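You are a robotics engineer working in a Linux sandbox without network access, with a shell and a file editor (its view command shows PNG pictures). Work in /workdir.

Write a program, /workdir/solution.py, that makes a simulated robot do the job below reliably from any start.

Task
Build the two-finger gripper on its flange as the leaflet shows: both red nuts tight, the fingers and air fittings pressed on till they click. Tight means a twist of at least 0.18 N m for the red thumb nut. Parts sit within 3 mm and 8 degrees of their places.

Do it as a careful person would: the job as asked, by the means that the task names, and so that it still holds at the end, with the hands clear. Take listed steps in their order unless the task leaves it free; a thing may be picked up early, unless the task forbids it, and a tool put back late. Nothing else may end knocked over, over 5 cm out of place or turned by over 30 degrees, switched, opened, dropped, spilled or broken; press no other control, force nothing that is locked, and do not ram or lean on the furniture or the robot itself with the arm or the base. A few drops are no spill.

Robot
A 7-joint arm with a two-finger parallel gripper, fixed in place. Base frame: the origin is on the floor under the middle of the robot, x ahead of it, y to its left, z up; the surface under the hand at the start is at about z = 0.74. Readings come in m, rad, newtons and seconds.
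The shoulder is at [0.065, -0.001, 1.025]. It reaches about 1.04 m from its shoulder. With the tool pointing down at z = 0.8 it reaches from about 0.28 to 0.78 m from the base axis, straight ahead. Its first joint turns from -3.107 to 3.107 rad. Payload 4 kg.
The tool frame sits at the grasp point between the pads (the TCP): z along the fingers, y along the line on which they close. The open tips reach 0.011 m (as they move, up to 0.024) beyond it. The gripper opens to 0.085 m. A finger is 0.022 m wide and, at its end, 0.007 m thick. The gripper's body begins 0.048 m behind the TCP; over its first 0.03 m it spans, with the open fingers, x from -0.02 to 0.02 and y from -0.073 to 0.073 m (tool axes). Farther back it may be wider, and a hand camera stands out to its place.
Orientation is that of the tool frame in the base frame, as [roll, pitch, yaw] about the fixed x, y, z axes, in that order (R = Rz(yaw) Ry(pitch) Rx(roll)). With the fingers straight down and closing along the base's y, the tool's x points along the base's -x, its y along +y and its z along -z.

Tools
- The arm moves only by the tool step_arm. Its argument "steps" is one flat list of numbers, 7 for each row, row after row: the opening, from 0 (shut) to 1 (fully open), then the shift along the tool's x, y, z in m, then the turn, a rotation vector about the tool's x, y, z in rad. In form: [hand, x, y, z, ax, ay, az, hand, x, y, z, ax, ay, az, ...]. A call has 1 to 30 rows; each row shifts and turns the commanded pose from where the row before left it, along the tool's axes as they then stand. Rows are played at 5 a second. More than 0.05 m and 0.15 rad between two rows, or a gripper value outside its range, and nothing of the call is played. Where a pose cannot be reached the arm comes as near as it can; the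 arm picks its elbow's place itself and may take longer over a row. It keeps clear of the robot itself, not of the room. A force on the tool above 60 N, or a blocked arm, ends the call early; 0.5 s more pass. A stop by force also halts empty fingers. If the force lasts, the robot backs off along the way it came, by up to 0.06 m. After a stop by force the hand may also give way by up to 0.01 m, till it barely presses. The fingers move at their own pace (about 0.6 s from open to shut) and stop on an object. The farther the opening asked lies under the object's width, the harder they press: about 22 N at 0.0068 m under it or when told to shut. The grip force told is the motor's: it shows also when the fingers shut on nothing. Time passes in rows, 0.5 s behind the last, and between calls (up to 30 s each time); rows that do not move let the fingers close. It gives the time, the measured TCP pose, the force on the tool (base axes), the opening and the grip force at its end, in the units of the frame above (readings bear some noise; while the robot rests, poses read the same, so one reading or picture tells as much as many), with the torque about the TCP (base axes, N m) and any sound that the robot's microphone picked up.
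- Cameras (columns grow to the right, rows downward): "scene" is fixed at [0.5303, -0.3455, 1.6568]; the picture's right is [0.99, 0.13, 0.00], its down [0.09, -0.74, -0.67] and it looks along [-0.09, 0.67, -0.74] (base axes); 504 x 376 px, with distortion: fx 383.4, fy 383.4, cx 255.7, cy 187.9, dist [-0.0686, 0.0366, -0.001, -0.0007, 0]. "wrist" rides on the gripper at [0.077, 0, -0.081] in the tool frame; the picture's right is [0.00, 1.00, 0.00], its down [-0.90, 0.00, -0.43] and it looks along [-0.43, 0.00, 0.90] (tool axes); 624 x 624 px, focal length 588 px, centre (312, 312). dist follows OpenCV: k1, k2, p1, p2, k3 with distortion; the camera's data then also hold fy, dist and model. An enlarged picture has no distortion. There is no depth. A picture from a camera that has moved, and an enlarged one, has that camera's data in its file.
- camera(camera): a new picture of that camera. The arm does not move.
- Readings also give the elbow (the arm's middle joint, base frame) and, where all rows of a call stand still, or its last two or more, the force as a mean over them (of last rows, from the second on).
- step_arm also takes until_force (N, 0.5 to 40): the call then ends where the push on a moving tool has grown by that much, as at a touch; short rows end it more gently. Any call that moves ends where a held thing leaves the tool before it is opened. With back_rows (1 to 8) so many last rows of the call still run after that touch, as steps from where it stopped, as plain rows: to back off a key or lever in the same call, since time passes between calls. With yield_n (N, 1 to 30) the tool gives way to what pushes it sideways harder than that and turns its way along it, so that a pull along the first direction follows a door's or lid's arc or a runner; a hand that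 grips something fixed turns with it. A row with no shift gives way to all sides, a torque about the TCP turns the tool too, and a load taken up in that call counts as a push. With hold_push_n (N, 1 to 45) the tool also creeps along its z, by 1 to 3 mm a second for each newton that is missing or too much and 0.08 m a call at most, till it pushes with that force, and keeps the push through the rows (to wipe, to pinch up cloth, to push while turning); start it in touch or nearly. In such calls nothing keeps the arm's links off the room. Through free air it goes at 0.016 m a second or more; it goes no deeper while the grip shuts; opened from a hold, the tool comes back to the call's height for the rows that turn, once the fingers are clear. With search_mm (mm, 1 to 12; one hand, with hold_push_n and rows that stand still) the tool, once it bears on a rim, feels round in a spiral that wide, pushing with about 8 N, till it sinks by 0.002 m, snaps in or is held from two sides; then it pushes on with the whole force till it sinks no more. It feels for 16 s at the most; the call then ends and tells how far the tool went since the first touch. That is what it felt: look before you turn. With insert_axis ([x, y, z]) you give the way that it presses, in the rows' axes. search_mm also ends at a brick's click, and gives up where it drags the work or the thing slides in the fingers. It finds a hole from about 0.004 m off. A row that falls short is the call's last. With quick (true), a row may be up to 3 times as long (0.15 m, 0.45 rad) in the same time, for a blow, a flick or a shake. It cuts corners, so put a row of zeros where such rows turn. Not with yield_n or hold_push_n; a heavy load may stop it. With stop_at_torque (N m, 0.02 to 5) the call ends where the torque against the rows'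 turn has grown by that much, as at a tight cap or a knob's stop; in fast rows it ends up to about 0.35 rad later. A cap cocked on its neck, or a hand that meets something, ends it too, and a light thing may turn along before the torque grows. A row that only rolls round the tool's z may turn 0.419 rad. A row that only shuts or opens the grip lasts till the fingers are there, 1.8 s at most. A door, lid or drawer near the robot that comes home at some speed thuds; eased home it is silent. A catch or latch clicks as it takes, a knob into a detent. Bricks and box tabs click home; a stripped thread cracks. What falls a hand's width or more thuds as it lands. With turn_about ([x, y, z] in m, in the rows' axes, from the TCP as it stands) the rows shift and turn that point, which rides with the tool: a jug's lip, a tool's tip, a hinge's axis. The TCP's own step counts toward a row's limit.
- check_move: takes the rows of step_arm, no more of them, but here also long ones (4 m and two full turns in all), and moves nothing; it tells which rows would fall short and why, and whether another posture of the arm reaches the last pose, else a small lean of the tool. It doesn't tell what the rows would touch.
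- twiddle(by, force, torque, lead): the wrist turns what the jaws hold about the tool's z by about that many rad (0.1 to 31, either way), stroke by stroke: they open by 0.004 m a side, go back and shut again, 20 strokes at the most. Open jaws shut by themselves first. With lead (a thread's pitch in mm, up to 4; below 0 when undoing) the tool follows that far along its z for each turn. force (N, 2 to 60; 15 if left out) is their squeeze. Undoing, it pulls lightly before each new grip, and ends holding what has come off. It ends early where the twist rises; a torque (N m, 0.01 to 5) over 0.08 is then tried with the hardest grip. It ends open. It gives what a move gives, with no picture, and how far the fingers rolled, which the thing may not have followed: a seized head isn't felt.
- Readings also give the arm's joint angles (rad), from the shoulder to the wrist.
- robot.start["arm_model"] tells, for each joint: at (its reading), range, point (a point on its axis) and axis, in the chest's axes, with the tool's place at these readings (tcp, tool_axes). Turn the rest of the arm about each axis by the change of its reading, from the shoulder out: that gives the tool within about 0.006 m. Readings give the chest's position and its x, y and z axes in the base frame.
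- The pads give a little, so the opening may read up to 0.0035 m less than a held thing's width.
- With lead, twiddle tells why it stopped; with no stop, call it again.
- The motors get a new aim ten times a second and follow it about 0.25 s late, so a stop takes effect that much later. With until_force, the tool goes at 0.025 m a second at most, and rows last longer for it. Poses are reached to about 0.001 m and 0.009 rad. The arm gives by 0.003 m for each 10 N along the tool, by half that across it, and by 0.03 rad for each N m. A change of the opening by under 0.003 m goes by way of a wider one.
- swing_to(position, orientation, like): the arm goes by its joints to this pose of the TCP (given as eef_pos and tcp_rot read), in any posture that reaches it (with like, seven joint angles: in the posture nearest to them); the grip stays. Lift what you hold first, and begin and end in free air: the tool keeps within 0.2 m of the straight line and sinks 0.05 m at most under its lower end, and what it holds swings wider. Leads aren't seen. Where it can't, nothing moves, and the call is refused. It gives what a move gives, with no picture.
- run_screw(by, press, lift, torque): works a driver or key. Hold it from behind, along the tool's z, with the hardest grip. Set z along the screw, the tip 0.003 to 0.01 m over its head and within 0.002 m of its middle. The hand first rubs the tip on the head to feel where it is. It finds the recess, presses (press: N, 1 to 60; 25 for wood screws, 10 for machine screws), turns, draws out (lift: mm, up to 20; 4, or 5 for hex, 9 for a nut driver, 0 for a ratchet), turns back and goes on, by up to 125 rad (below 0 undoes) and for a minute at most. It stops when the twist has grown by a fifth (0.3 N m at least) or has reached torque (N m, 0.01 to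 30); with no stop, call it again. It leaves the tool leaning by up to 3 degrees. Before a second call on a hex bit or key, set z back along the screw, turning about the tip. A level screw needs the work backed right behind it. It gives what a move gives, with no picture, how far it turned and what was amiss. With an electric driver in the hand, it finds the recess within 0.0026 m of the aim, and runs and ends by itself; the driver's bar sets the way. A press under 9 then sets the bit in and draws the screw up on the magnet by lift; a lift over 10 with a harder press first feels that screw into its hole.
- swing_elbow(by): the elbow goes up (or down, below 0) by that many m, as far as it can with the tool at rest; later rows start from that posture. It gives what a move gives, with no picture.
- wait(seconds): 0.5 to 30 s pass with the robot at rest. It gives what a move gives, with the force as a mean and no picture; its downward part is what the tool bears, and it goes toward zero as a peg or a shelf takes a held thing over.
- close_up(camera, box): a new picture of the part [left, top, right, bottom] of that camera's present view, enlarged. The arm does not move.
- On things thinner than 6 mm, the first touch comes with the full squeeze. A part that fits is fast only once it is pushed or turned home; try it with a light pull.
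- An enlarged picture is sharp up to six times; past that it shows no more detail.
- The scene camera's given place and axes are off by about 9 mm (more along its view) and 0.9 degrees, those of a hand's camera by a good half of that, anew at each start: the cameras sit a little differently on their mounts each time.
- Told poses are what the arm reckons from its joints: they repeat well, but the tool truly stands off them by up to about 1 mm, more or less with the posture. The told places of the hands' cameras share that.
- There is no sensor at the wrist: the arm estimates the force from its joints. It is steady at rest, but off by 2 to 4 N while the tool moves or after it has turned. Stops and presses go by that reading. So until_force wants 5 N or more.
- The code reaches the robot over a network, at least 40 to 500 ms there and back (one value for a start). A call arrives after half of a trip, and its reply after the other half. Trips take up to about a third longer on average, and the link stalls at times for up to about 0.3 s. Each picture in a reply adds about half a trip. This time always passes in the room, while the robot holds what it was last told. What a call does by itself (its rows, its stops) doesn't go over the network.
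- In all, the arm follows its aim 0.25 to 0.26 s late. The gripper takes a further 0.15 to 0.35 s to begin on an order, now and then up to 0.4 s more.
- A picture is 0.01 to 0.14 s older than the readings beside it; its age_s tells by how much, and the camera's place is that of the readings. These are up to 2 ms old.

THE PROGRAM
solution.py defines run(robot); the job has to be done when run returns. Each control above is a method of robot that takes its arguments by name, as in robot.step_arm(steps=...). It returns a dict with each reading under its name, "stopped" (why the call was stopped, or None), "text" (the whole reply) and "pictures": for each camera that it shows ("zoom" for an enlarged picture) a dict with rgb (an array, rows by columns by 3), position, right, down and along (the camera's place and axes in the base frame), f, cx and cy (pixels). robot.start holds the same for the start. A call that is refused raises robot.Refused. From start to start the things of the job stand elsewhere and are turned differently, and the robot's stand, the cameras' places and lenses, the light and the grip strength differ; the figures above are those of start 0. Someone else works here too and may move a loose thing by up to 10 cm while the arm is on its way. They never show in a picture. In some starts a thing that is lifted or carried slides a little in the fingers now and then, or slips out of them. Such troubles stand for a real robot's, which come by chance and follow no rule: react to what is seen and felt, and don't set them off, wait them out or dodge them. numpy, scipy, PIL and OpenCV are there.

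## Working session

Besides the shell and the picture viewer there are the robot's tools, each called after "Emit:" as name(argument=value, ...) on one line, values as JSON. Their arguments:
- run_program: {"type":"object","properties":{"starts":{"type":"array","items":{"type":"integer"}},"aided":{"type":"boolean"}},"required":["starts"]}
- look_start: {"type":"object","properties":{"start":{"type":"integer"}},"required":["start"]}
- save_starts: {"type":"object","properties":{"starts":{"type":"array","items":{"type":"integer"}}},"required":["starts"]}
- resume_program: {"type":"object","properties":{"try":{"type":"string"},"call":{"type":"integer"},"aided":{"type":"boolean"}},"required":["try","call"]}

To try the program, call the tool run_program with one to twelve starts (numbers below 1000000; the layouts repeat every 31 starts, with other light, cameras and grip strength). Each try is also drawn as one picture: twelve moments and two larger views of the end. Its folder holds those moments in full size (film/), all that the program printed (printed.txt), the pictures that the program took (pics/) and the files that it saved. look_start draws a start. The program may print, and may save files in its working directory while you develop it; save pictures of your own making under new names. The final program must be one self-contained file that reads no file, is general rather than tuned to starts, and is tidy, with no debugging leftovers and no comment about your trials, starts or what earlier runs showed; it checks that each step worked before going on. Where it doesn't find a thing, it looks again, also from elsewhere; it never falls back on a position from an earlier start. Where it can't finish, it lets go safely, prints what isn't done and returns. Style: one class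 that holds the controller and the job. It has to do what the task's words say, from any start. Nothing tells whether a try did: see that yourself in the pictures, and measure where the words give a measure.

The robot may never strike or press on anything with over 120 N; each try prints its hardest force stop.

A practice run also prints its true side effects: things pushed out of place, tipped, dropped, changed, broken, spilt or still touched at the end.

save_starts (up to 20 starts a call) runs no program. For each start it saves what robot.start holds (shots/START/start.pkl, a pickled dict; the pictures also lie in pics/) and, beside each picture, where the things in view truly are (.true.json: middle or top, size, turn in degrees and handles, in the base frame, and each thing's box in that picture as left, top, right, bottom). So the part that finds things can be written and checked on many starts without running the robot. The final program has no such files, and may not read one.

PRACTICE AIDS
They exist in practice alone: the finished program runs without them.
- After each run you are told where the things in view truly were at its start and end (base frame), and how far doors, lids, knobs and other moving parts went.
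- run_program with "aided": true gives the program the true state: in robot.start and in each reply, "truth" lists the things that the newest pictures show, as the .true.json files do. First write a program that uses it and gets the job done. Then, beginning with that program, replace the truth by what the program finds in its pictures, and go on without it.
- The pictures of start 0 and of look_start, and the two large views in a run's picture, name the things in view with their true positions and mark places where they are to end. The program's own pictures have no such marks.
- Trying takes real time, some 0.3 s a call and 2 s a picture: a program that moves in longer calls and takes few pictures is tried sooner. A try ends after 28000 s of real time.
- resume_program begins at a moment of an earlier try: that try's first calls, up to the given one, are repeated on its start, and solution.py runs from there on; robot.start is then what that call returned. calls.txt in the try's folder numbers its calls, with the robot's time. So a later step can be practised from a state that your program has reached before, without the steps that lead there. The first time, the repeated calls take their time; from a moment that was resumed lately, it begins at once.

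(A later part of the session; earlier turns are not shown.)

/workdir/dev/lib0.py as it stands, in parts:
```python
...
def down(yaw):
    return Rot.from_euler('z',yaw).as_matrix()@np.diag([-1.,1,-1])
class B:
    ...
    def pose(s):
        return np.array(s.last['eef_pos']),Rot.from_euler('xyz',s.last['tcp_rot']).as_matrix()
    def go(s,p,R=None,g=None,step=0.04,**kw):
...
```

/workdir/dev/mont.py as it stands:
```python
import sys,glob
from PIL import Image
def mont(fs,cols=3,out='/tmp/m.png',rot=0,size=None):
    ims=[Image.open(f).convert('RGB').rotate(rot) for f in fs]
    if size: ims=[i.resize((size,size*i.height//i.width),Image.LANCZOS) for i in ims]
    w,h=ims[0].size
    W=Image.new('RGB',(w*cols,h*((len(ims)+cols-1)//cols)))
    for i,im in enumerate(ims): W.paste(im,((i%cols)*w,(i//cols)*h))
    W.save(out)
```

View /tmp/m.png

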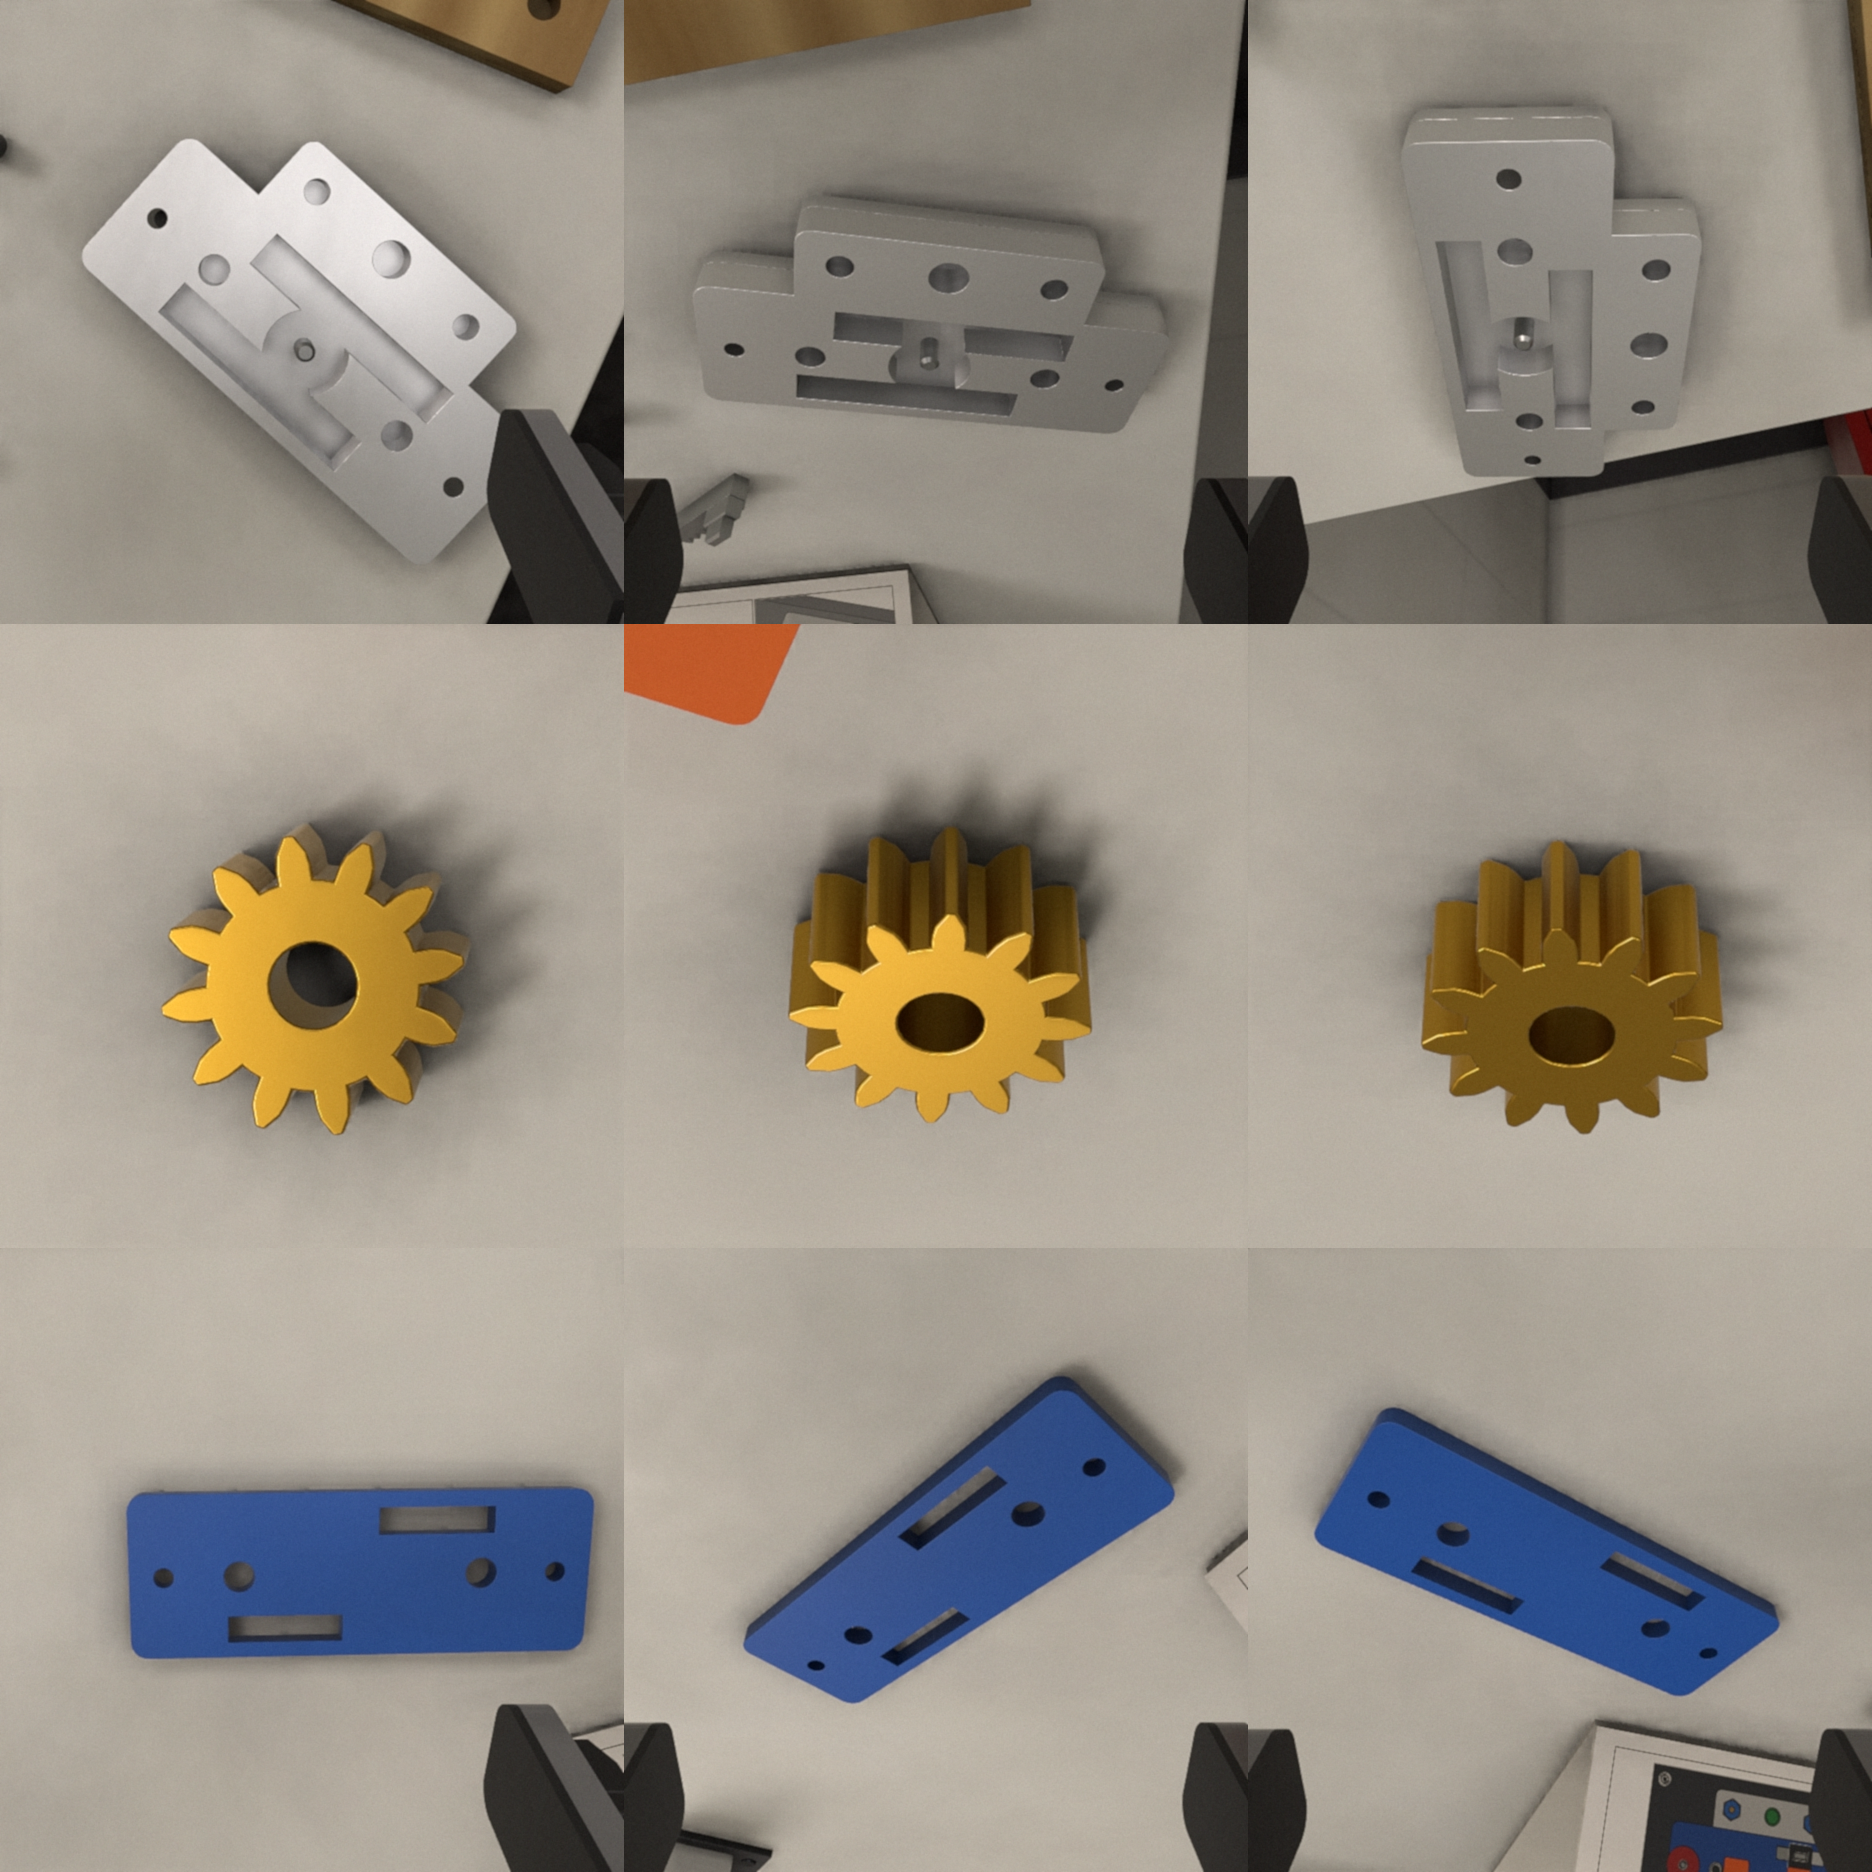

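View /tmp/m2.png

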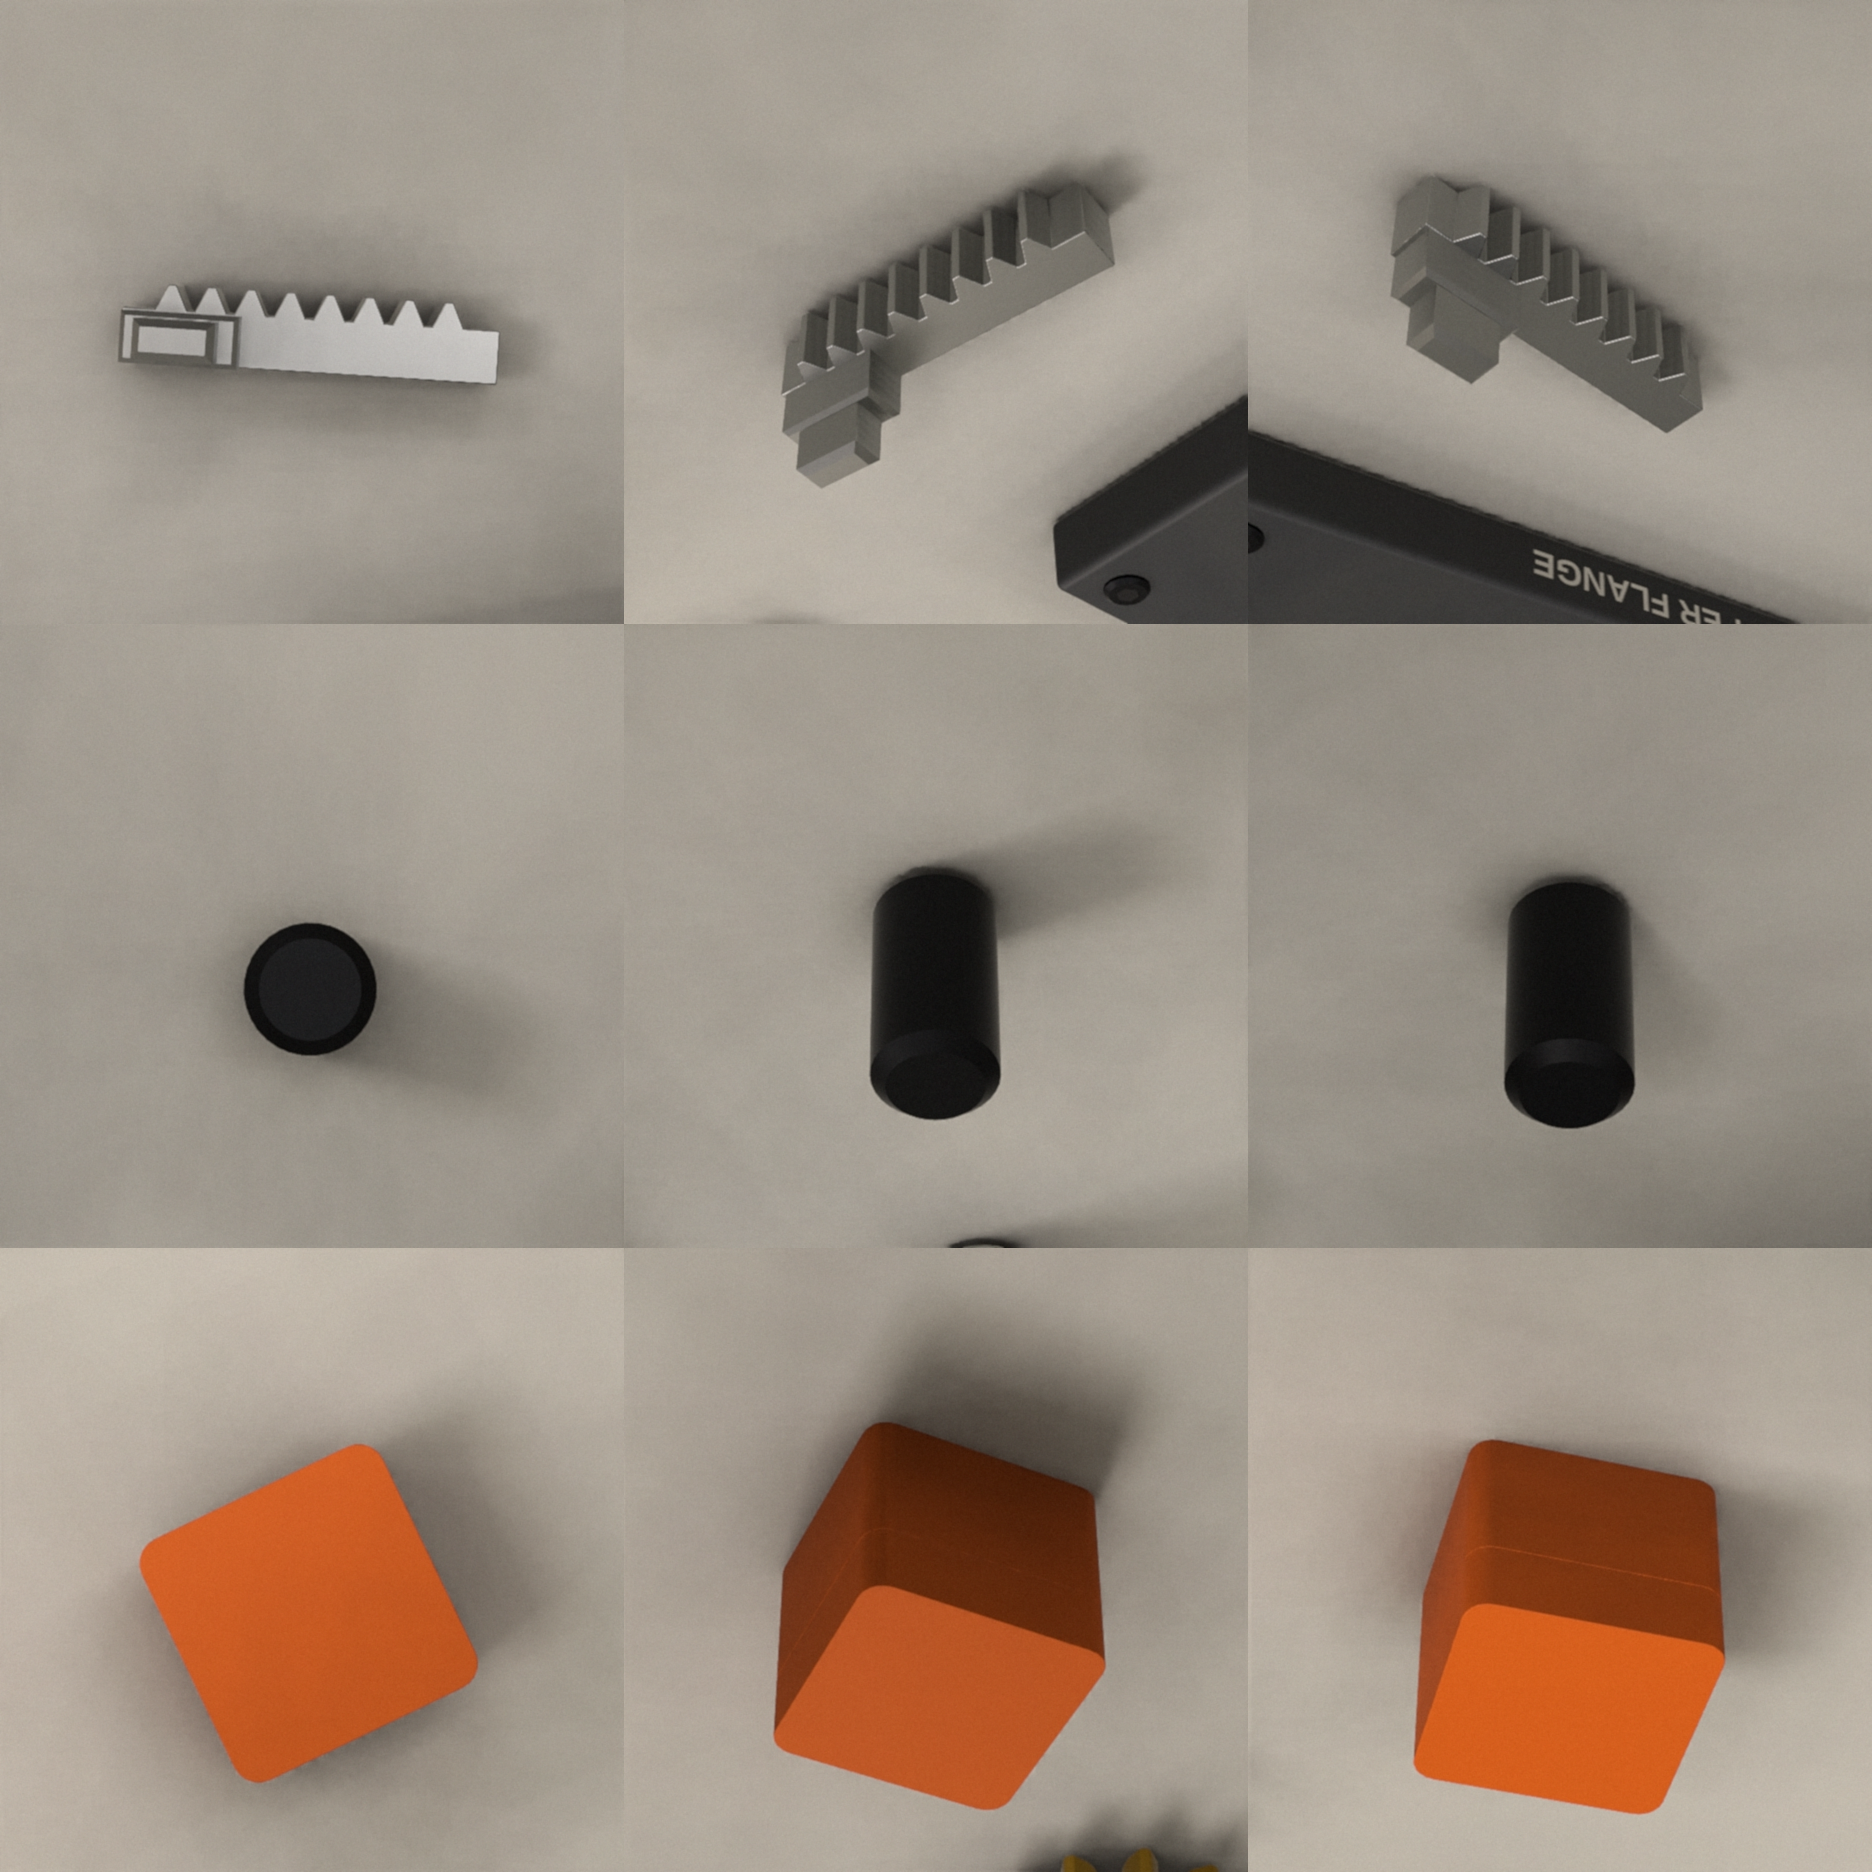

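View /tmp/m3.png

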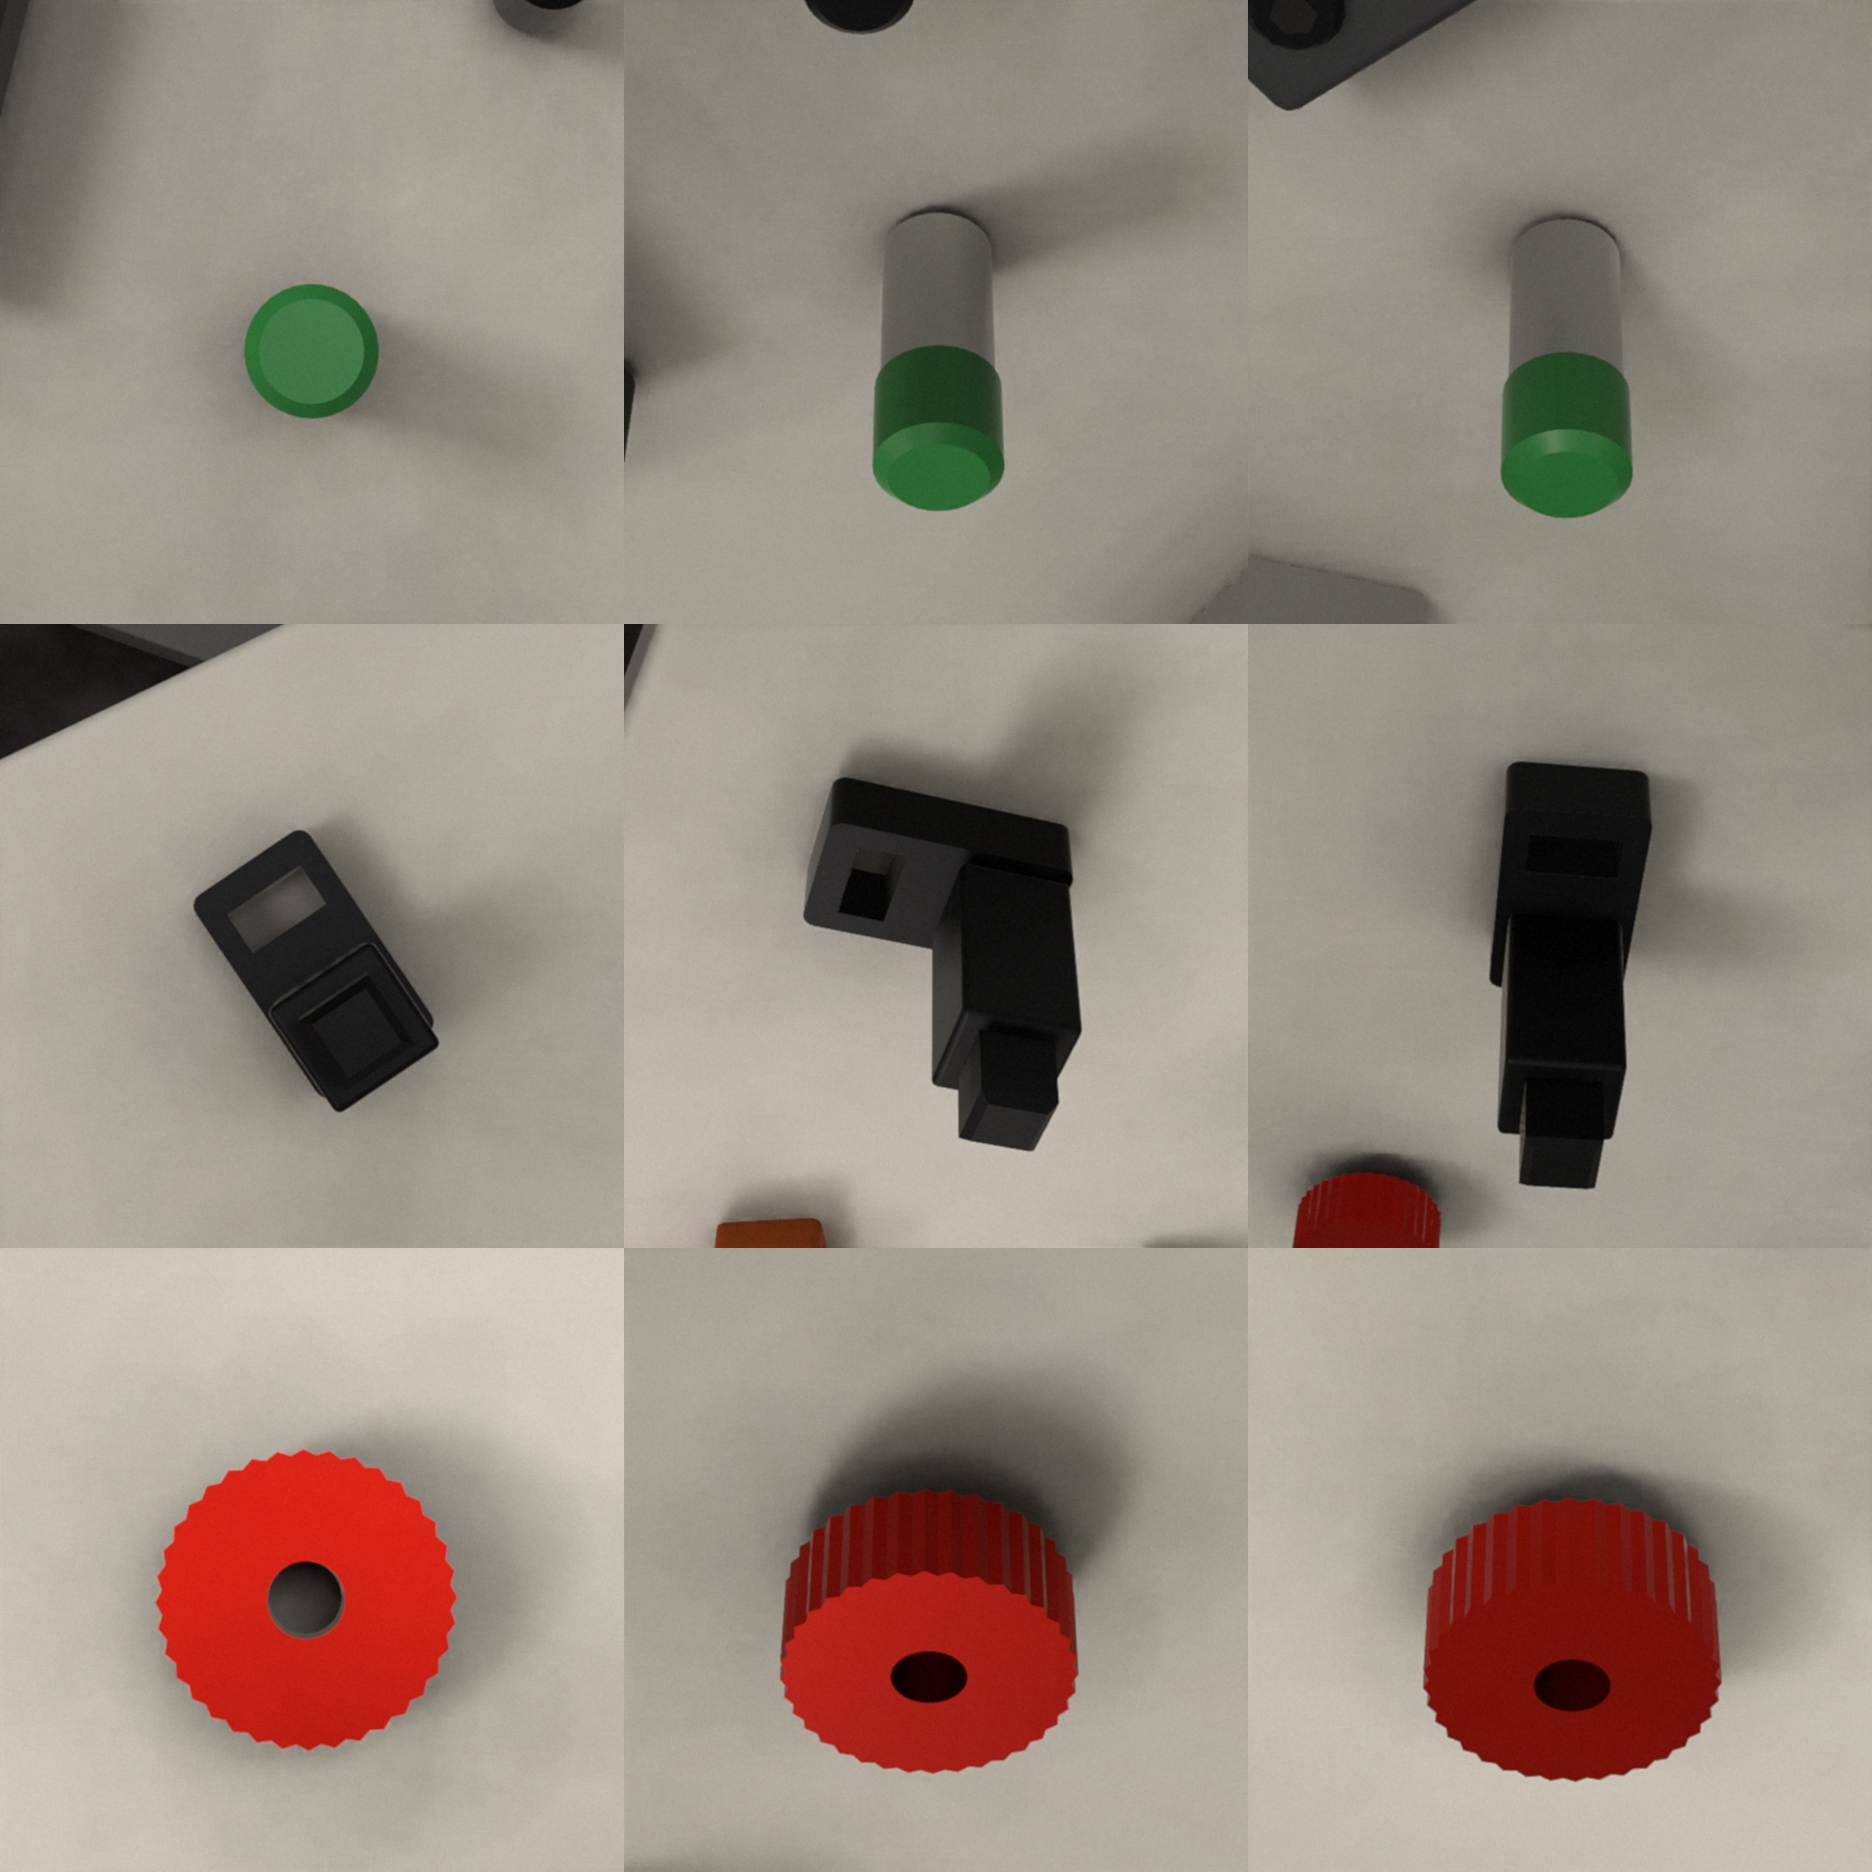

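View /tmp/m4.png

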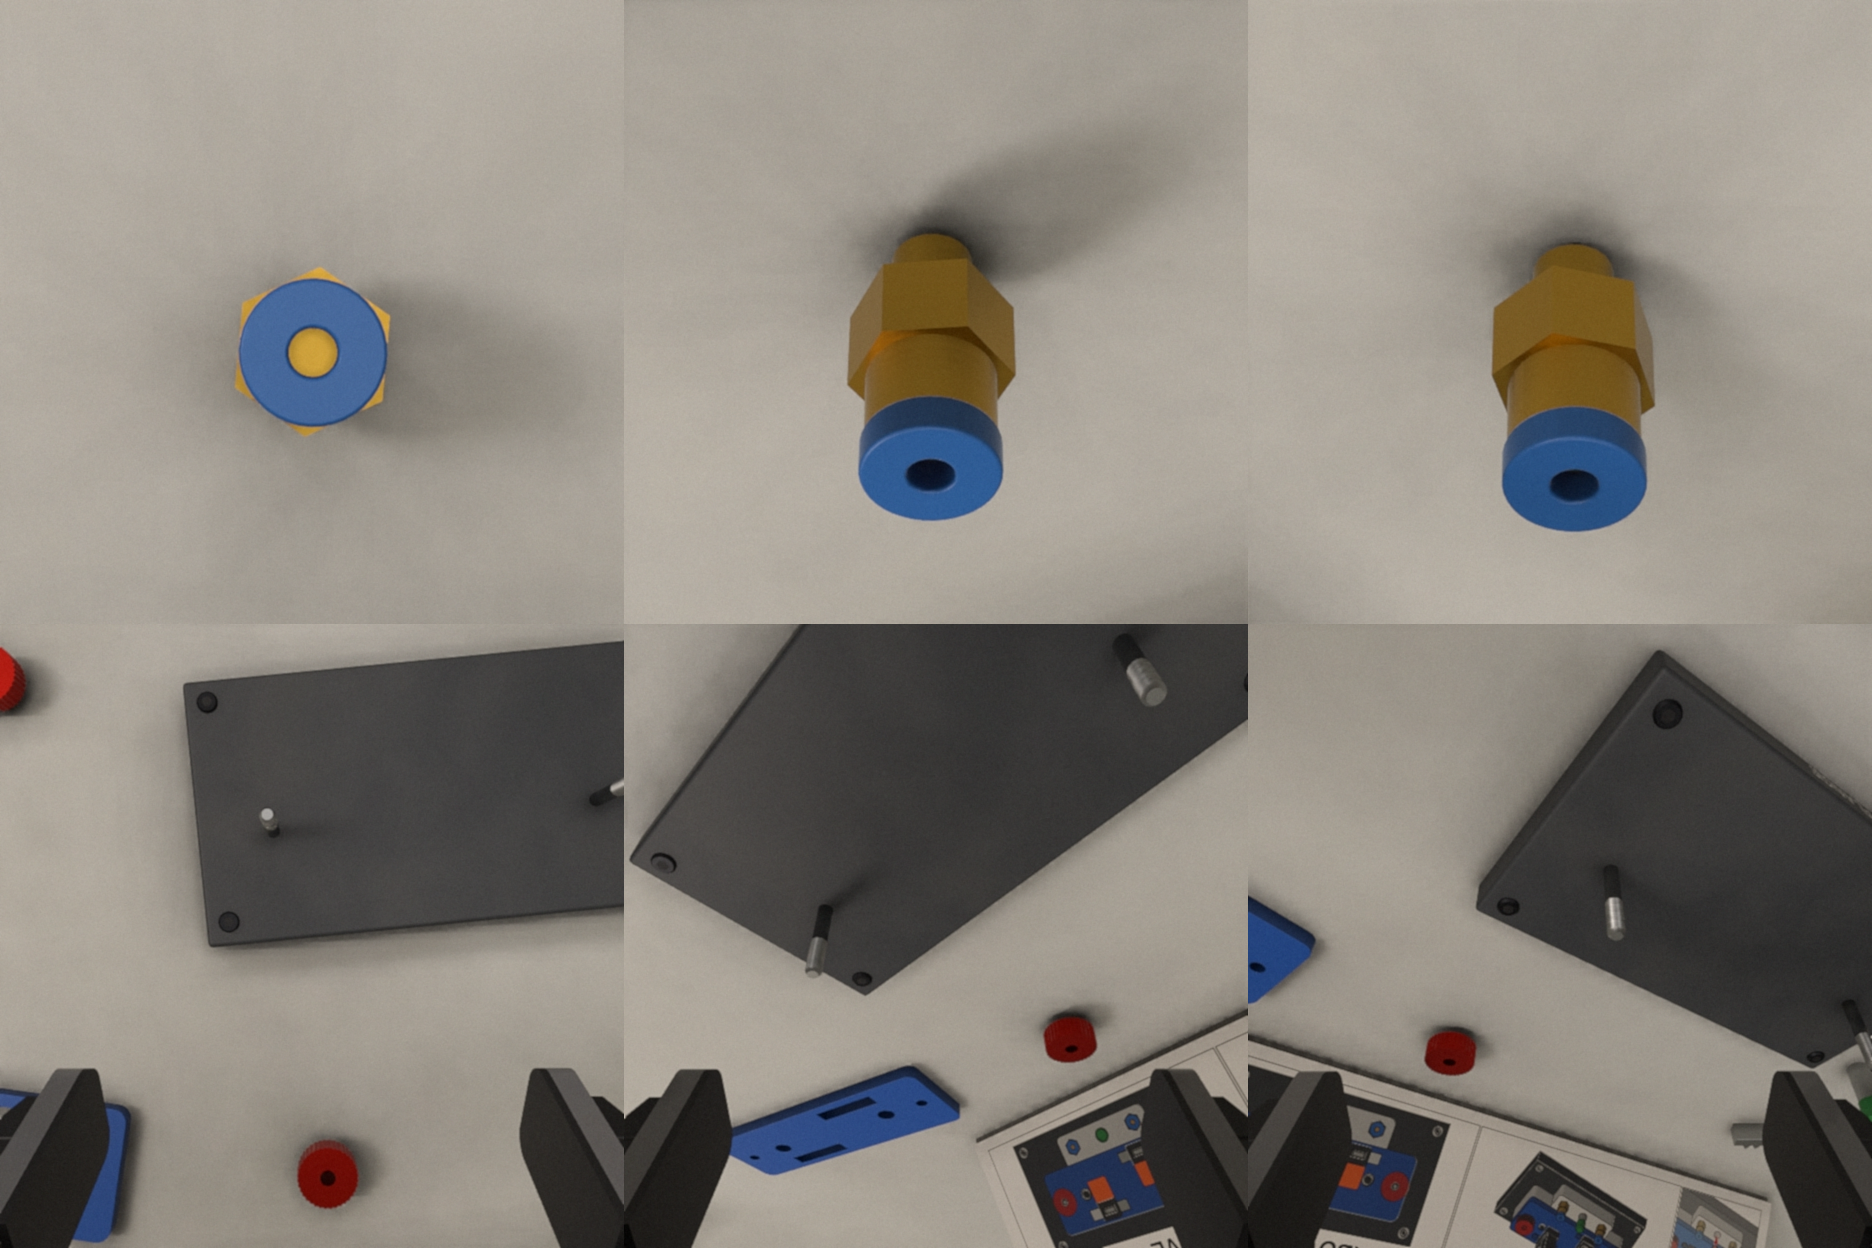

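View /workdir/runs/006_start1/pics/000_scene.png

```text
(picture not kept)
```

```bash
cd /workdir; cat dev/lib0.py > solution.py; cat >> solution.py <<'EOF'
import pickle,json
def run(robot):
    b=B(robot)
    R=down(np.radians(45))
    P=np.array([0.30,0.19,0.87])
    def show(tag):
        p,Rm=b.pose()
        print(tag,b.last['t'],np.round((p-P)*1000,1),np.round(np.degrees(Rot.from_matrix(Rm@R.T).as_rotvec()),2),b.last['ft_force'],b.last['finger_gap'])
    def rows(r,**k):
        b.last=robot.step_arm(steps=[float(x) for q in r for x in q],**k)
    b.go(P,R);show('arrive')
    b.last=robot.wait(seconds=1);show('wait')
    for i in range(2):
        rows([[1,0,0,0,0,0,0]]);show('zero')
    for i in range(3):
        b.go(P,R);show('again')
    for i in range(6):
        rows([[1,0.0002,0,0,0,0,0]]);show('x+.2')
    for i in range(6):
        rows([[1,-0.0002,0,0,0,0,0]]);show('x-.2')
    for i in range(4):
        rows([[1,0,0.0003,0,0,0,0]]);show('y+.3')
    for i in range(4):
        rows([[1,0,-0.0003,0,0,0,0]]);show('y-.3')
    for i in range(4):
        rows([[1,0,0,0.005,0,0,0]]);show('z+5')
    for i in range(2):
        rows([[1,0,0,-0.01,0,0,0]]);show('z-10')
    for i in range(2):
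        rows([[1,0,0,0.002,0,0,0]]*5,until_force=6);show('z+10 until')
    for i in range(2):
        rows([[1,0,0,-0.01,0,0,0]]);show('z-10')
    for i in range(3):
        rows([[1,0,0,0,0,0,0.003]]);show('rz')
    log=[]
    b.go([0.55,0.0,0.9],R)
    for g in (1,0.75,0.5,0.3,0.15,0):
        rows([[g,0,0,0,0,0,0]]);show('g%g'%g)
        pic=robot.camera(camera='wrist')['pictures']['wrist']
        log.append((b.last,pic))
        if g in (1,0.3):
            p=b.pose()[0];s=robot.start['pictures']['scene'];d=p+[0,0,0.05]-s['position']
            u,v=np.array([d@s['right'],d@s['down']])/(d@s['along'])*s['f']+[s['cx'],s['cy']]
            robot.close_up(camera='scene',box=[int(u-60),int(max(0,v-50)),int(u+60),int(v+50)])
    pickle.dump(log,open('log.pkl','wb'))
EOF
```

```text
(no output)
```

Emit:
run_program(starts=[1])

```text
start 1: the program ran to its end; ended at 65 s after 55 calls; force stops 0; side effects: none; picture: runs/007_start1/film.png
truly, at the start (base frame, m): gripper housing middle [0.165, 0.577, 0.749], turned -64.0 degrees; brass pinion middle [0.648, 0.087, 0.746], turned -7.0 degrees; gripper cover middle [0.612, 0.291, 0.744], turned -59.0 degrees; toothed rack middle [0.321, 0.231, 0.755], turned -58.0 degrees; dowel pin middle [0.253, 0.473, 0.75], turned -91.0 degrees; finger tip middle [0.593, 0.099, 0.749], turned 35.0 degrees; toothed rack middle [0.336, 0.56, 0.755], turned 169.0 degrees; dowel pin middle [0.03, 0.435, 0.75], turned -21.0 degrees; finger tip middle [0.451, 0.064, 0.749], turned 164.0 degrees; jaw sensor middle [0.296, 0.495, 0.757], turned 140.0 degrees; snap-on finger middle [0.366, 0.129, 0.764], turned 144.0 degrees; red thumb nut middle [0.439, 0.182, 0.747], turned 74.0 degrees; air fitting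 middle [0.227, 0.308, 0.754], turned -102.0 degrees; snap-on finger middle [0.496, 0.13, 0.764], turned 69.0 degrees; red thumb nut middle [0.512, 0.427, 0.747], turned -96.0 degrees; air fitting middle [0.095, 0.404, 0.754], turned 153.0 degrees
truly, at the end (base frame, m): gripper housing middle [0.165, 0.577, 0.749], turned -64.0 degrees; brass pinion middle [0.648, 0.087, 0.746], turned -7.0 degrees; gripper cover middle [0.612, 0.291, 0.744], turned -59.0 degrees; toothed rack middle [0.321, 0.231, 0.755], turned -58.0 degrees; dowel pin middle [0.253, 0.473, 0.75], turned -91.0 degrees; finger tip middle [0.593, 0.099, 0.749], turned 35.0 degrees; toothed rack middle [0.336, 0.56, 0.755], turned 169.0 degrees; dowel pin middle [0.03, 0.435, 0.75], turned -21.0 degrees; finger tip middle [0.451, 0.064, 0.749], turned 164.0 degrees; jaw sensor middle [0.296, 0.495, 0.757], turned 140.0 degrees; snap-on finger middle [0.366, 0.129, 0.764], turned 144.0 degrees; red thumb nut middle [0.439, 0.182, 0.747], turned 74.0 degrees; air fitting middle [0.227, 0.308, 0.754], turned -102.0 degrees; snap-on finger middle [0.496, 0.13, 0.764], turned 69.0 degrees; red thumb nut middle [0.512, 0.427, 0.747], turned -96.0 degrees; air fitting middle [0.095, 0.404, 0.754], turned 153.0 degrees
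4.3, -0.1, 2.0] 0.0851
x+.2 17.5 [-0.3 -0.9  0.3] [-0.1   0.06  0.01] [-4.2, 0.0, 2.2] 0.0851
x-.2 18.6 [-0.3 -0.9  0.3] [-0.02  0.15  0.01] [-4.1, 0.0, 2.0] 0.0851
x-.2 19.7 [-0.3 -0.9  0.3] [-0.02  0.15  0.01] [-4.0, 0.1, 1.5] 0.0851
x-.2 20.8 [-0.3 -0.9  0.3] [-0.1   0.06  0.01] [-4.0, 0.1, 1.5] 0.0851
x-.2 21.9 [-0.3 -0.9  0.3] [-0.02  0.15  0.01] [-3.8, 0.5, 1.6] 0.0851
x-.2 23.0 [-0.3 -0.9  0.3] [-0.02  0.15  0.01] [-3.7, 0.5, 1.6] 0.0851
x-.2 24.1 [-0.3 -0.9  0.3] [-0.1   0.06  0.01] [-3.5, 0.0, 2.0] 0.0851
y+.3 25.2 [-0.6  0.1  0. ] [-0.1   0.06  0.01] [-3.8, -0.2, 2.1] 0.0851
y+.3 26.3 [-0.7  0.  -0.1] [-0.02  0.15  0.01] [-3.9, 0.0, 2.5] 0.0851
y+.3 27.4 [-0.7  0.   0. ] [-0.1   0.06  0.01] [-4.3, 0.3, 2.4] 0.0851
y+.3 28.6 [-0.7  0.   0. ] [-0.02  0.15  0.01] [-4.2, 0.3, 2.3] 0.0851
y-.3 29.7 [-0.7  0.   0. ] [-0.02  0.15  0.01] [-4.3, 0.6, 2.2] 0.0851
y-.3 30.8 [-0.7  0.   0. ] [-0.02  0.15  0.01] [-4.4, 0.5, 2.1] 0.0851
y-.3 31.9 [-0.7  0.   0. ] [-0.02  0.15  0.01] [-4.2, 0.7, 2.0] 0.0851
y-.3 33.0 [-0.7  0.   0. ] [-0.02  0.15  0.01] [-4.3, 0.7, 2.0] 0.0851
z+5 34.2 [ 0.4  0.4 -5. ] [-0.02  0.15  0.01] [-4.5, 1.3, 3.3] 0.0851
z+5 35.3 [  0.   -0.8 -10.2] [-0.02  0.15 -0.1 ] [-3.1, 0.7, 2.4] 0.0851
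z+5 36.4 [  0.4  -0.7 -15.1] [-0.02  0.15  0.01] [-5.2, -0.4, 3.5] 0.0851
z+5 37.5 [ -0.6  -0.9 -20.2] [-0.1   0.23  0.01] [-4.7, 0.4, 2.4] 0.0851
z-10 38.6 [ 0.  -0.9 -9.8] [0.02 0.02 0.01] [-4.2, -0.3, 2.2] 0.0851
z-10 39.7 [-0.4 -0.6  0. ] [-0.06  0.11  0.01] [-4.7, 1.4, 2.0] 0.0851
z+10 until 41.6 [ 0.5  0.1 -9.9] [-0.02  0.15  0.01] [0.2, -1.1, 1.6] 0.0851
z+10 until 43.5 [  0.   -0.6 -20.1] [-0.1   0.23  0.01] [-0.2, -1.0, 0.0] 0.0851
z-10 44.6 [  0.3  -0.4 -10.2] [-0.06  0.11  0.01] [0.4, 1.2, -2.4] 0.0851
z-10 45.8 [ 0.  -0.2  0.2] [-0.06  0.11  0.01] [-0.3, -0.6, -0.4] 0.0851
rz 46.9 [-0.1 -0.1 -0.1] [-0.02  0.15  0.01] [-0.9, -1.0, 0.1] 0.0851
rz 48.0 [-0.1 -0.1 -0.1] [-0.02  0.15  0.01] [-1.0, -0.8, 0.1] 0.0851
rz 49.1 [-0.1 -0.1 -0.1] [-0.02  0.15 -0.5 ] [-0.6, -0.6, -0.4] 0.0851
g1 52.8 [ 250.9 -190.3   30. ] [-0.19  0.14  0.01] [-1.5, -0.3, -2.2] 0.0851
g0.75 55.6 [ 250.9 -190.3   29.9] [-0.19  0.14  0.01] [-1.3, -0.2, -1.8] 0.0644
g0.5 57.7 [ 250.9 -190.3   29.9] [-0.19  0.14  0.01] [-0.8, 0.2, -1.6] 0.0425
g0.3 59.8 [ 250.9 -190.3   29.9] [-0.19  0.14  0.01] [-1.0, 0.5, -1.2] 0.0252
g0.15 62.5 [ 250.9 -190.3   29.9] [-0.19  0.14  0.01] [-1.3, 0.6, -1.9] 0.0131
g0 64.6 [ 250.9 -190.3   29.9] [-0.19  0.14  0.01] [-1.1, 0.5, -1.6] 0.0
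```

```bash
cd /workdir; head -14 runs/007_start1/printed.txt; python3 -c "
import sys;sys.path.insert(0,'dev')
from mont import *
fs=sorted(glob.glob('runs/007_start1/pics/*wrist.png'))[1:]
fs+=sorted(glob.glob('runs/007_start1/pics/*zoom.png'))
mont(fs,4,'/tmp/m.png',0,size=450)
"
```

```text
arrive 2.7 [ 0.3 -0.4  0.3] [-0.1   0.06  0.01] [-4.5, 0.2, 2.7] 0.0851
wait 4.5 [ 0.2 -0.4  0.3] [-0.1   0.06  0.01] [-4.1, -0.1, 2.9] 0.0851
zero 6.4 [ 0.2 -0.4  0.3] [-0.02  0.15  0.01] [-4.3, -0.1, 2.7] 0.0851
zero 7.5 [ 0.2 -0.4  0.3] [-0.02  0.15  0.01] [-4.1, -0.2, 2.8] 0.0851
again 8.6 [ 0.2 -0.4  0.3] [-0.02  0.15  0.01] [-3.9, -0.3, 3.0] 0.0851
again 9.7 [-0.8  1.  -0.7] [-0.02 -0.43  0.01] [-4.3, -0.1, 4.4] 0.0851
again 10.8 [ 0.4 -0.5  0.4] [-0.02  0.15  0.01] [-5.7, 0.1, 4.3] 0.0851
x+.2 11.9 [ 0.3 -0.4  0.4] [-0.02  0.15  0.01] [-5.4, 0.4, 3.8] 0.0851
x+.2 13.0 [ 0.3 -0.4  0.4] [-0.02  0.15  0.01] [-5.3, 0.5, 4.1] 0.0851
x+.2 14.2 [ 0.3 -0.4  0.4] [-0.02  0.15  0.01] [-5.4, 0.4, 3.9] 0.0851
x+.2 15.3 [-0.3 -0.9  0.4] [-0.1   0.06  0.01] [-4.2, 0.0, 2.2] 0.0851
x+.2 16.4 [-0.3 -0.9  0.2] [-0.02  0.15  0.01] [-4.3, -0.1, 2.0] 0.0851
x+.2 17.5 [-0.3 -0.9  0.3] [-0.1   0.06  0.01] [-4.2, 0.0, 2.2] 0.0851
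x-.2 18.6 [-0.3 -0.9  0.3] [-0.02  0.15  0.01] [-4.1, 0.0, 2.0] 0.0851
```

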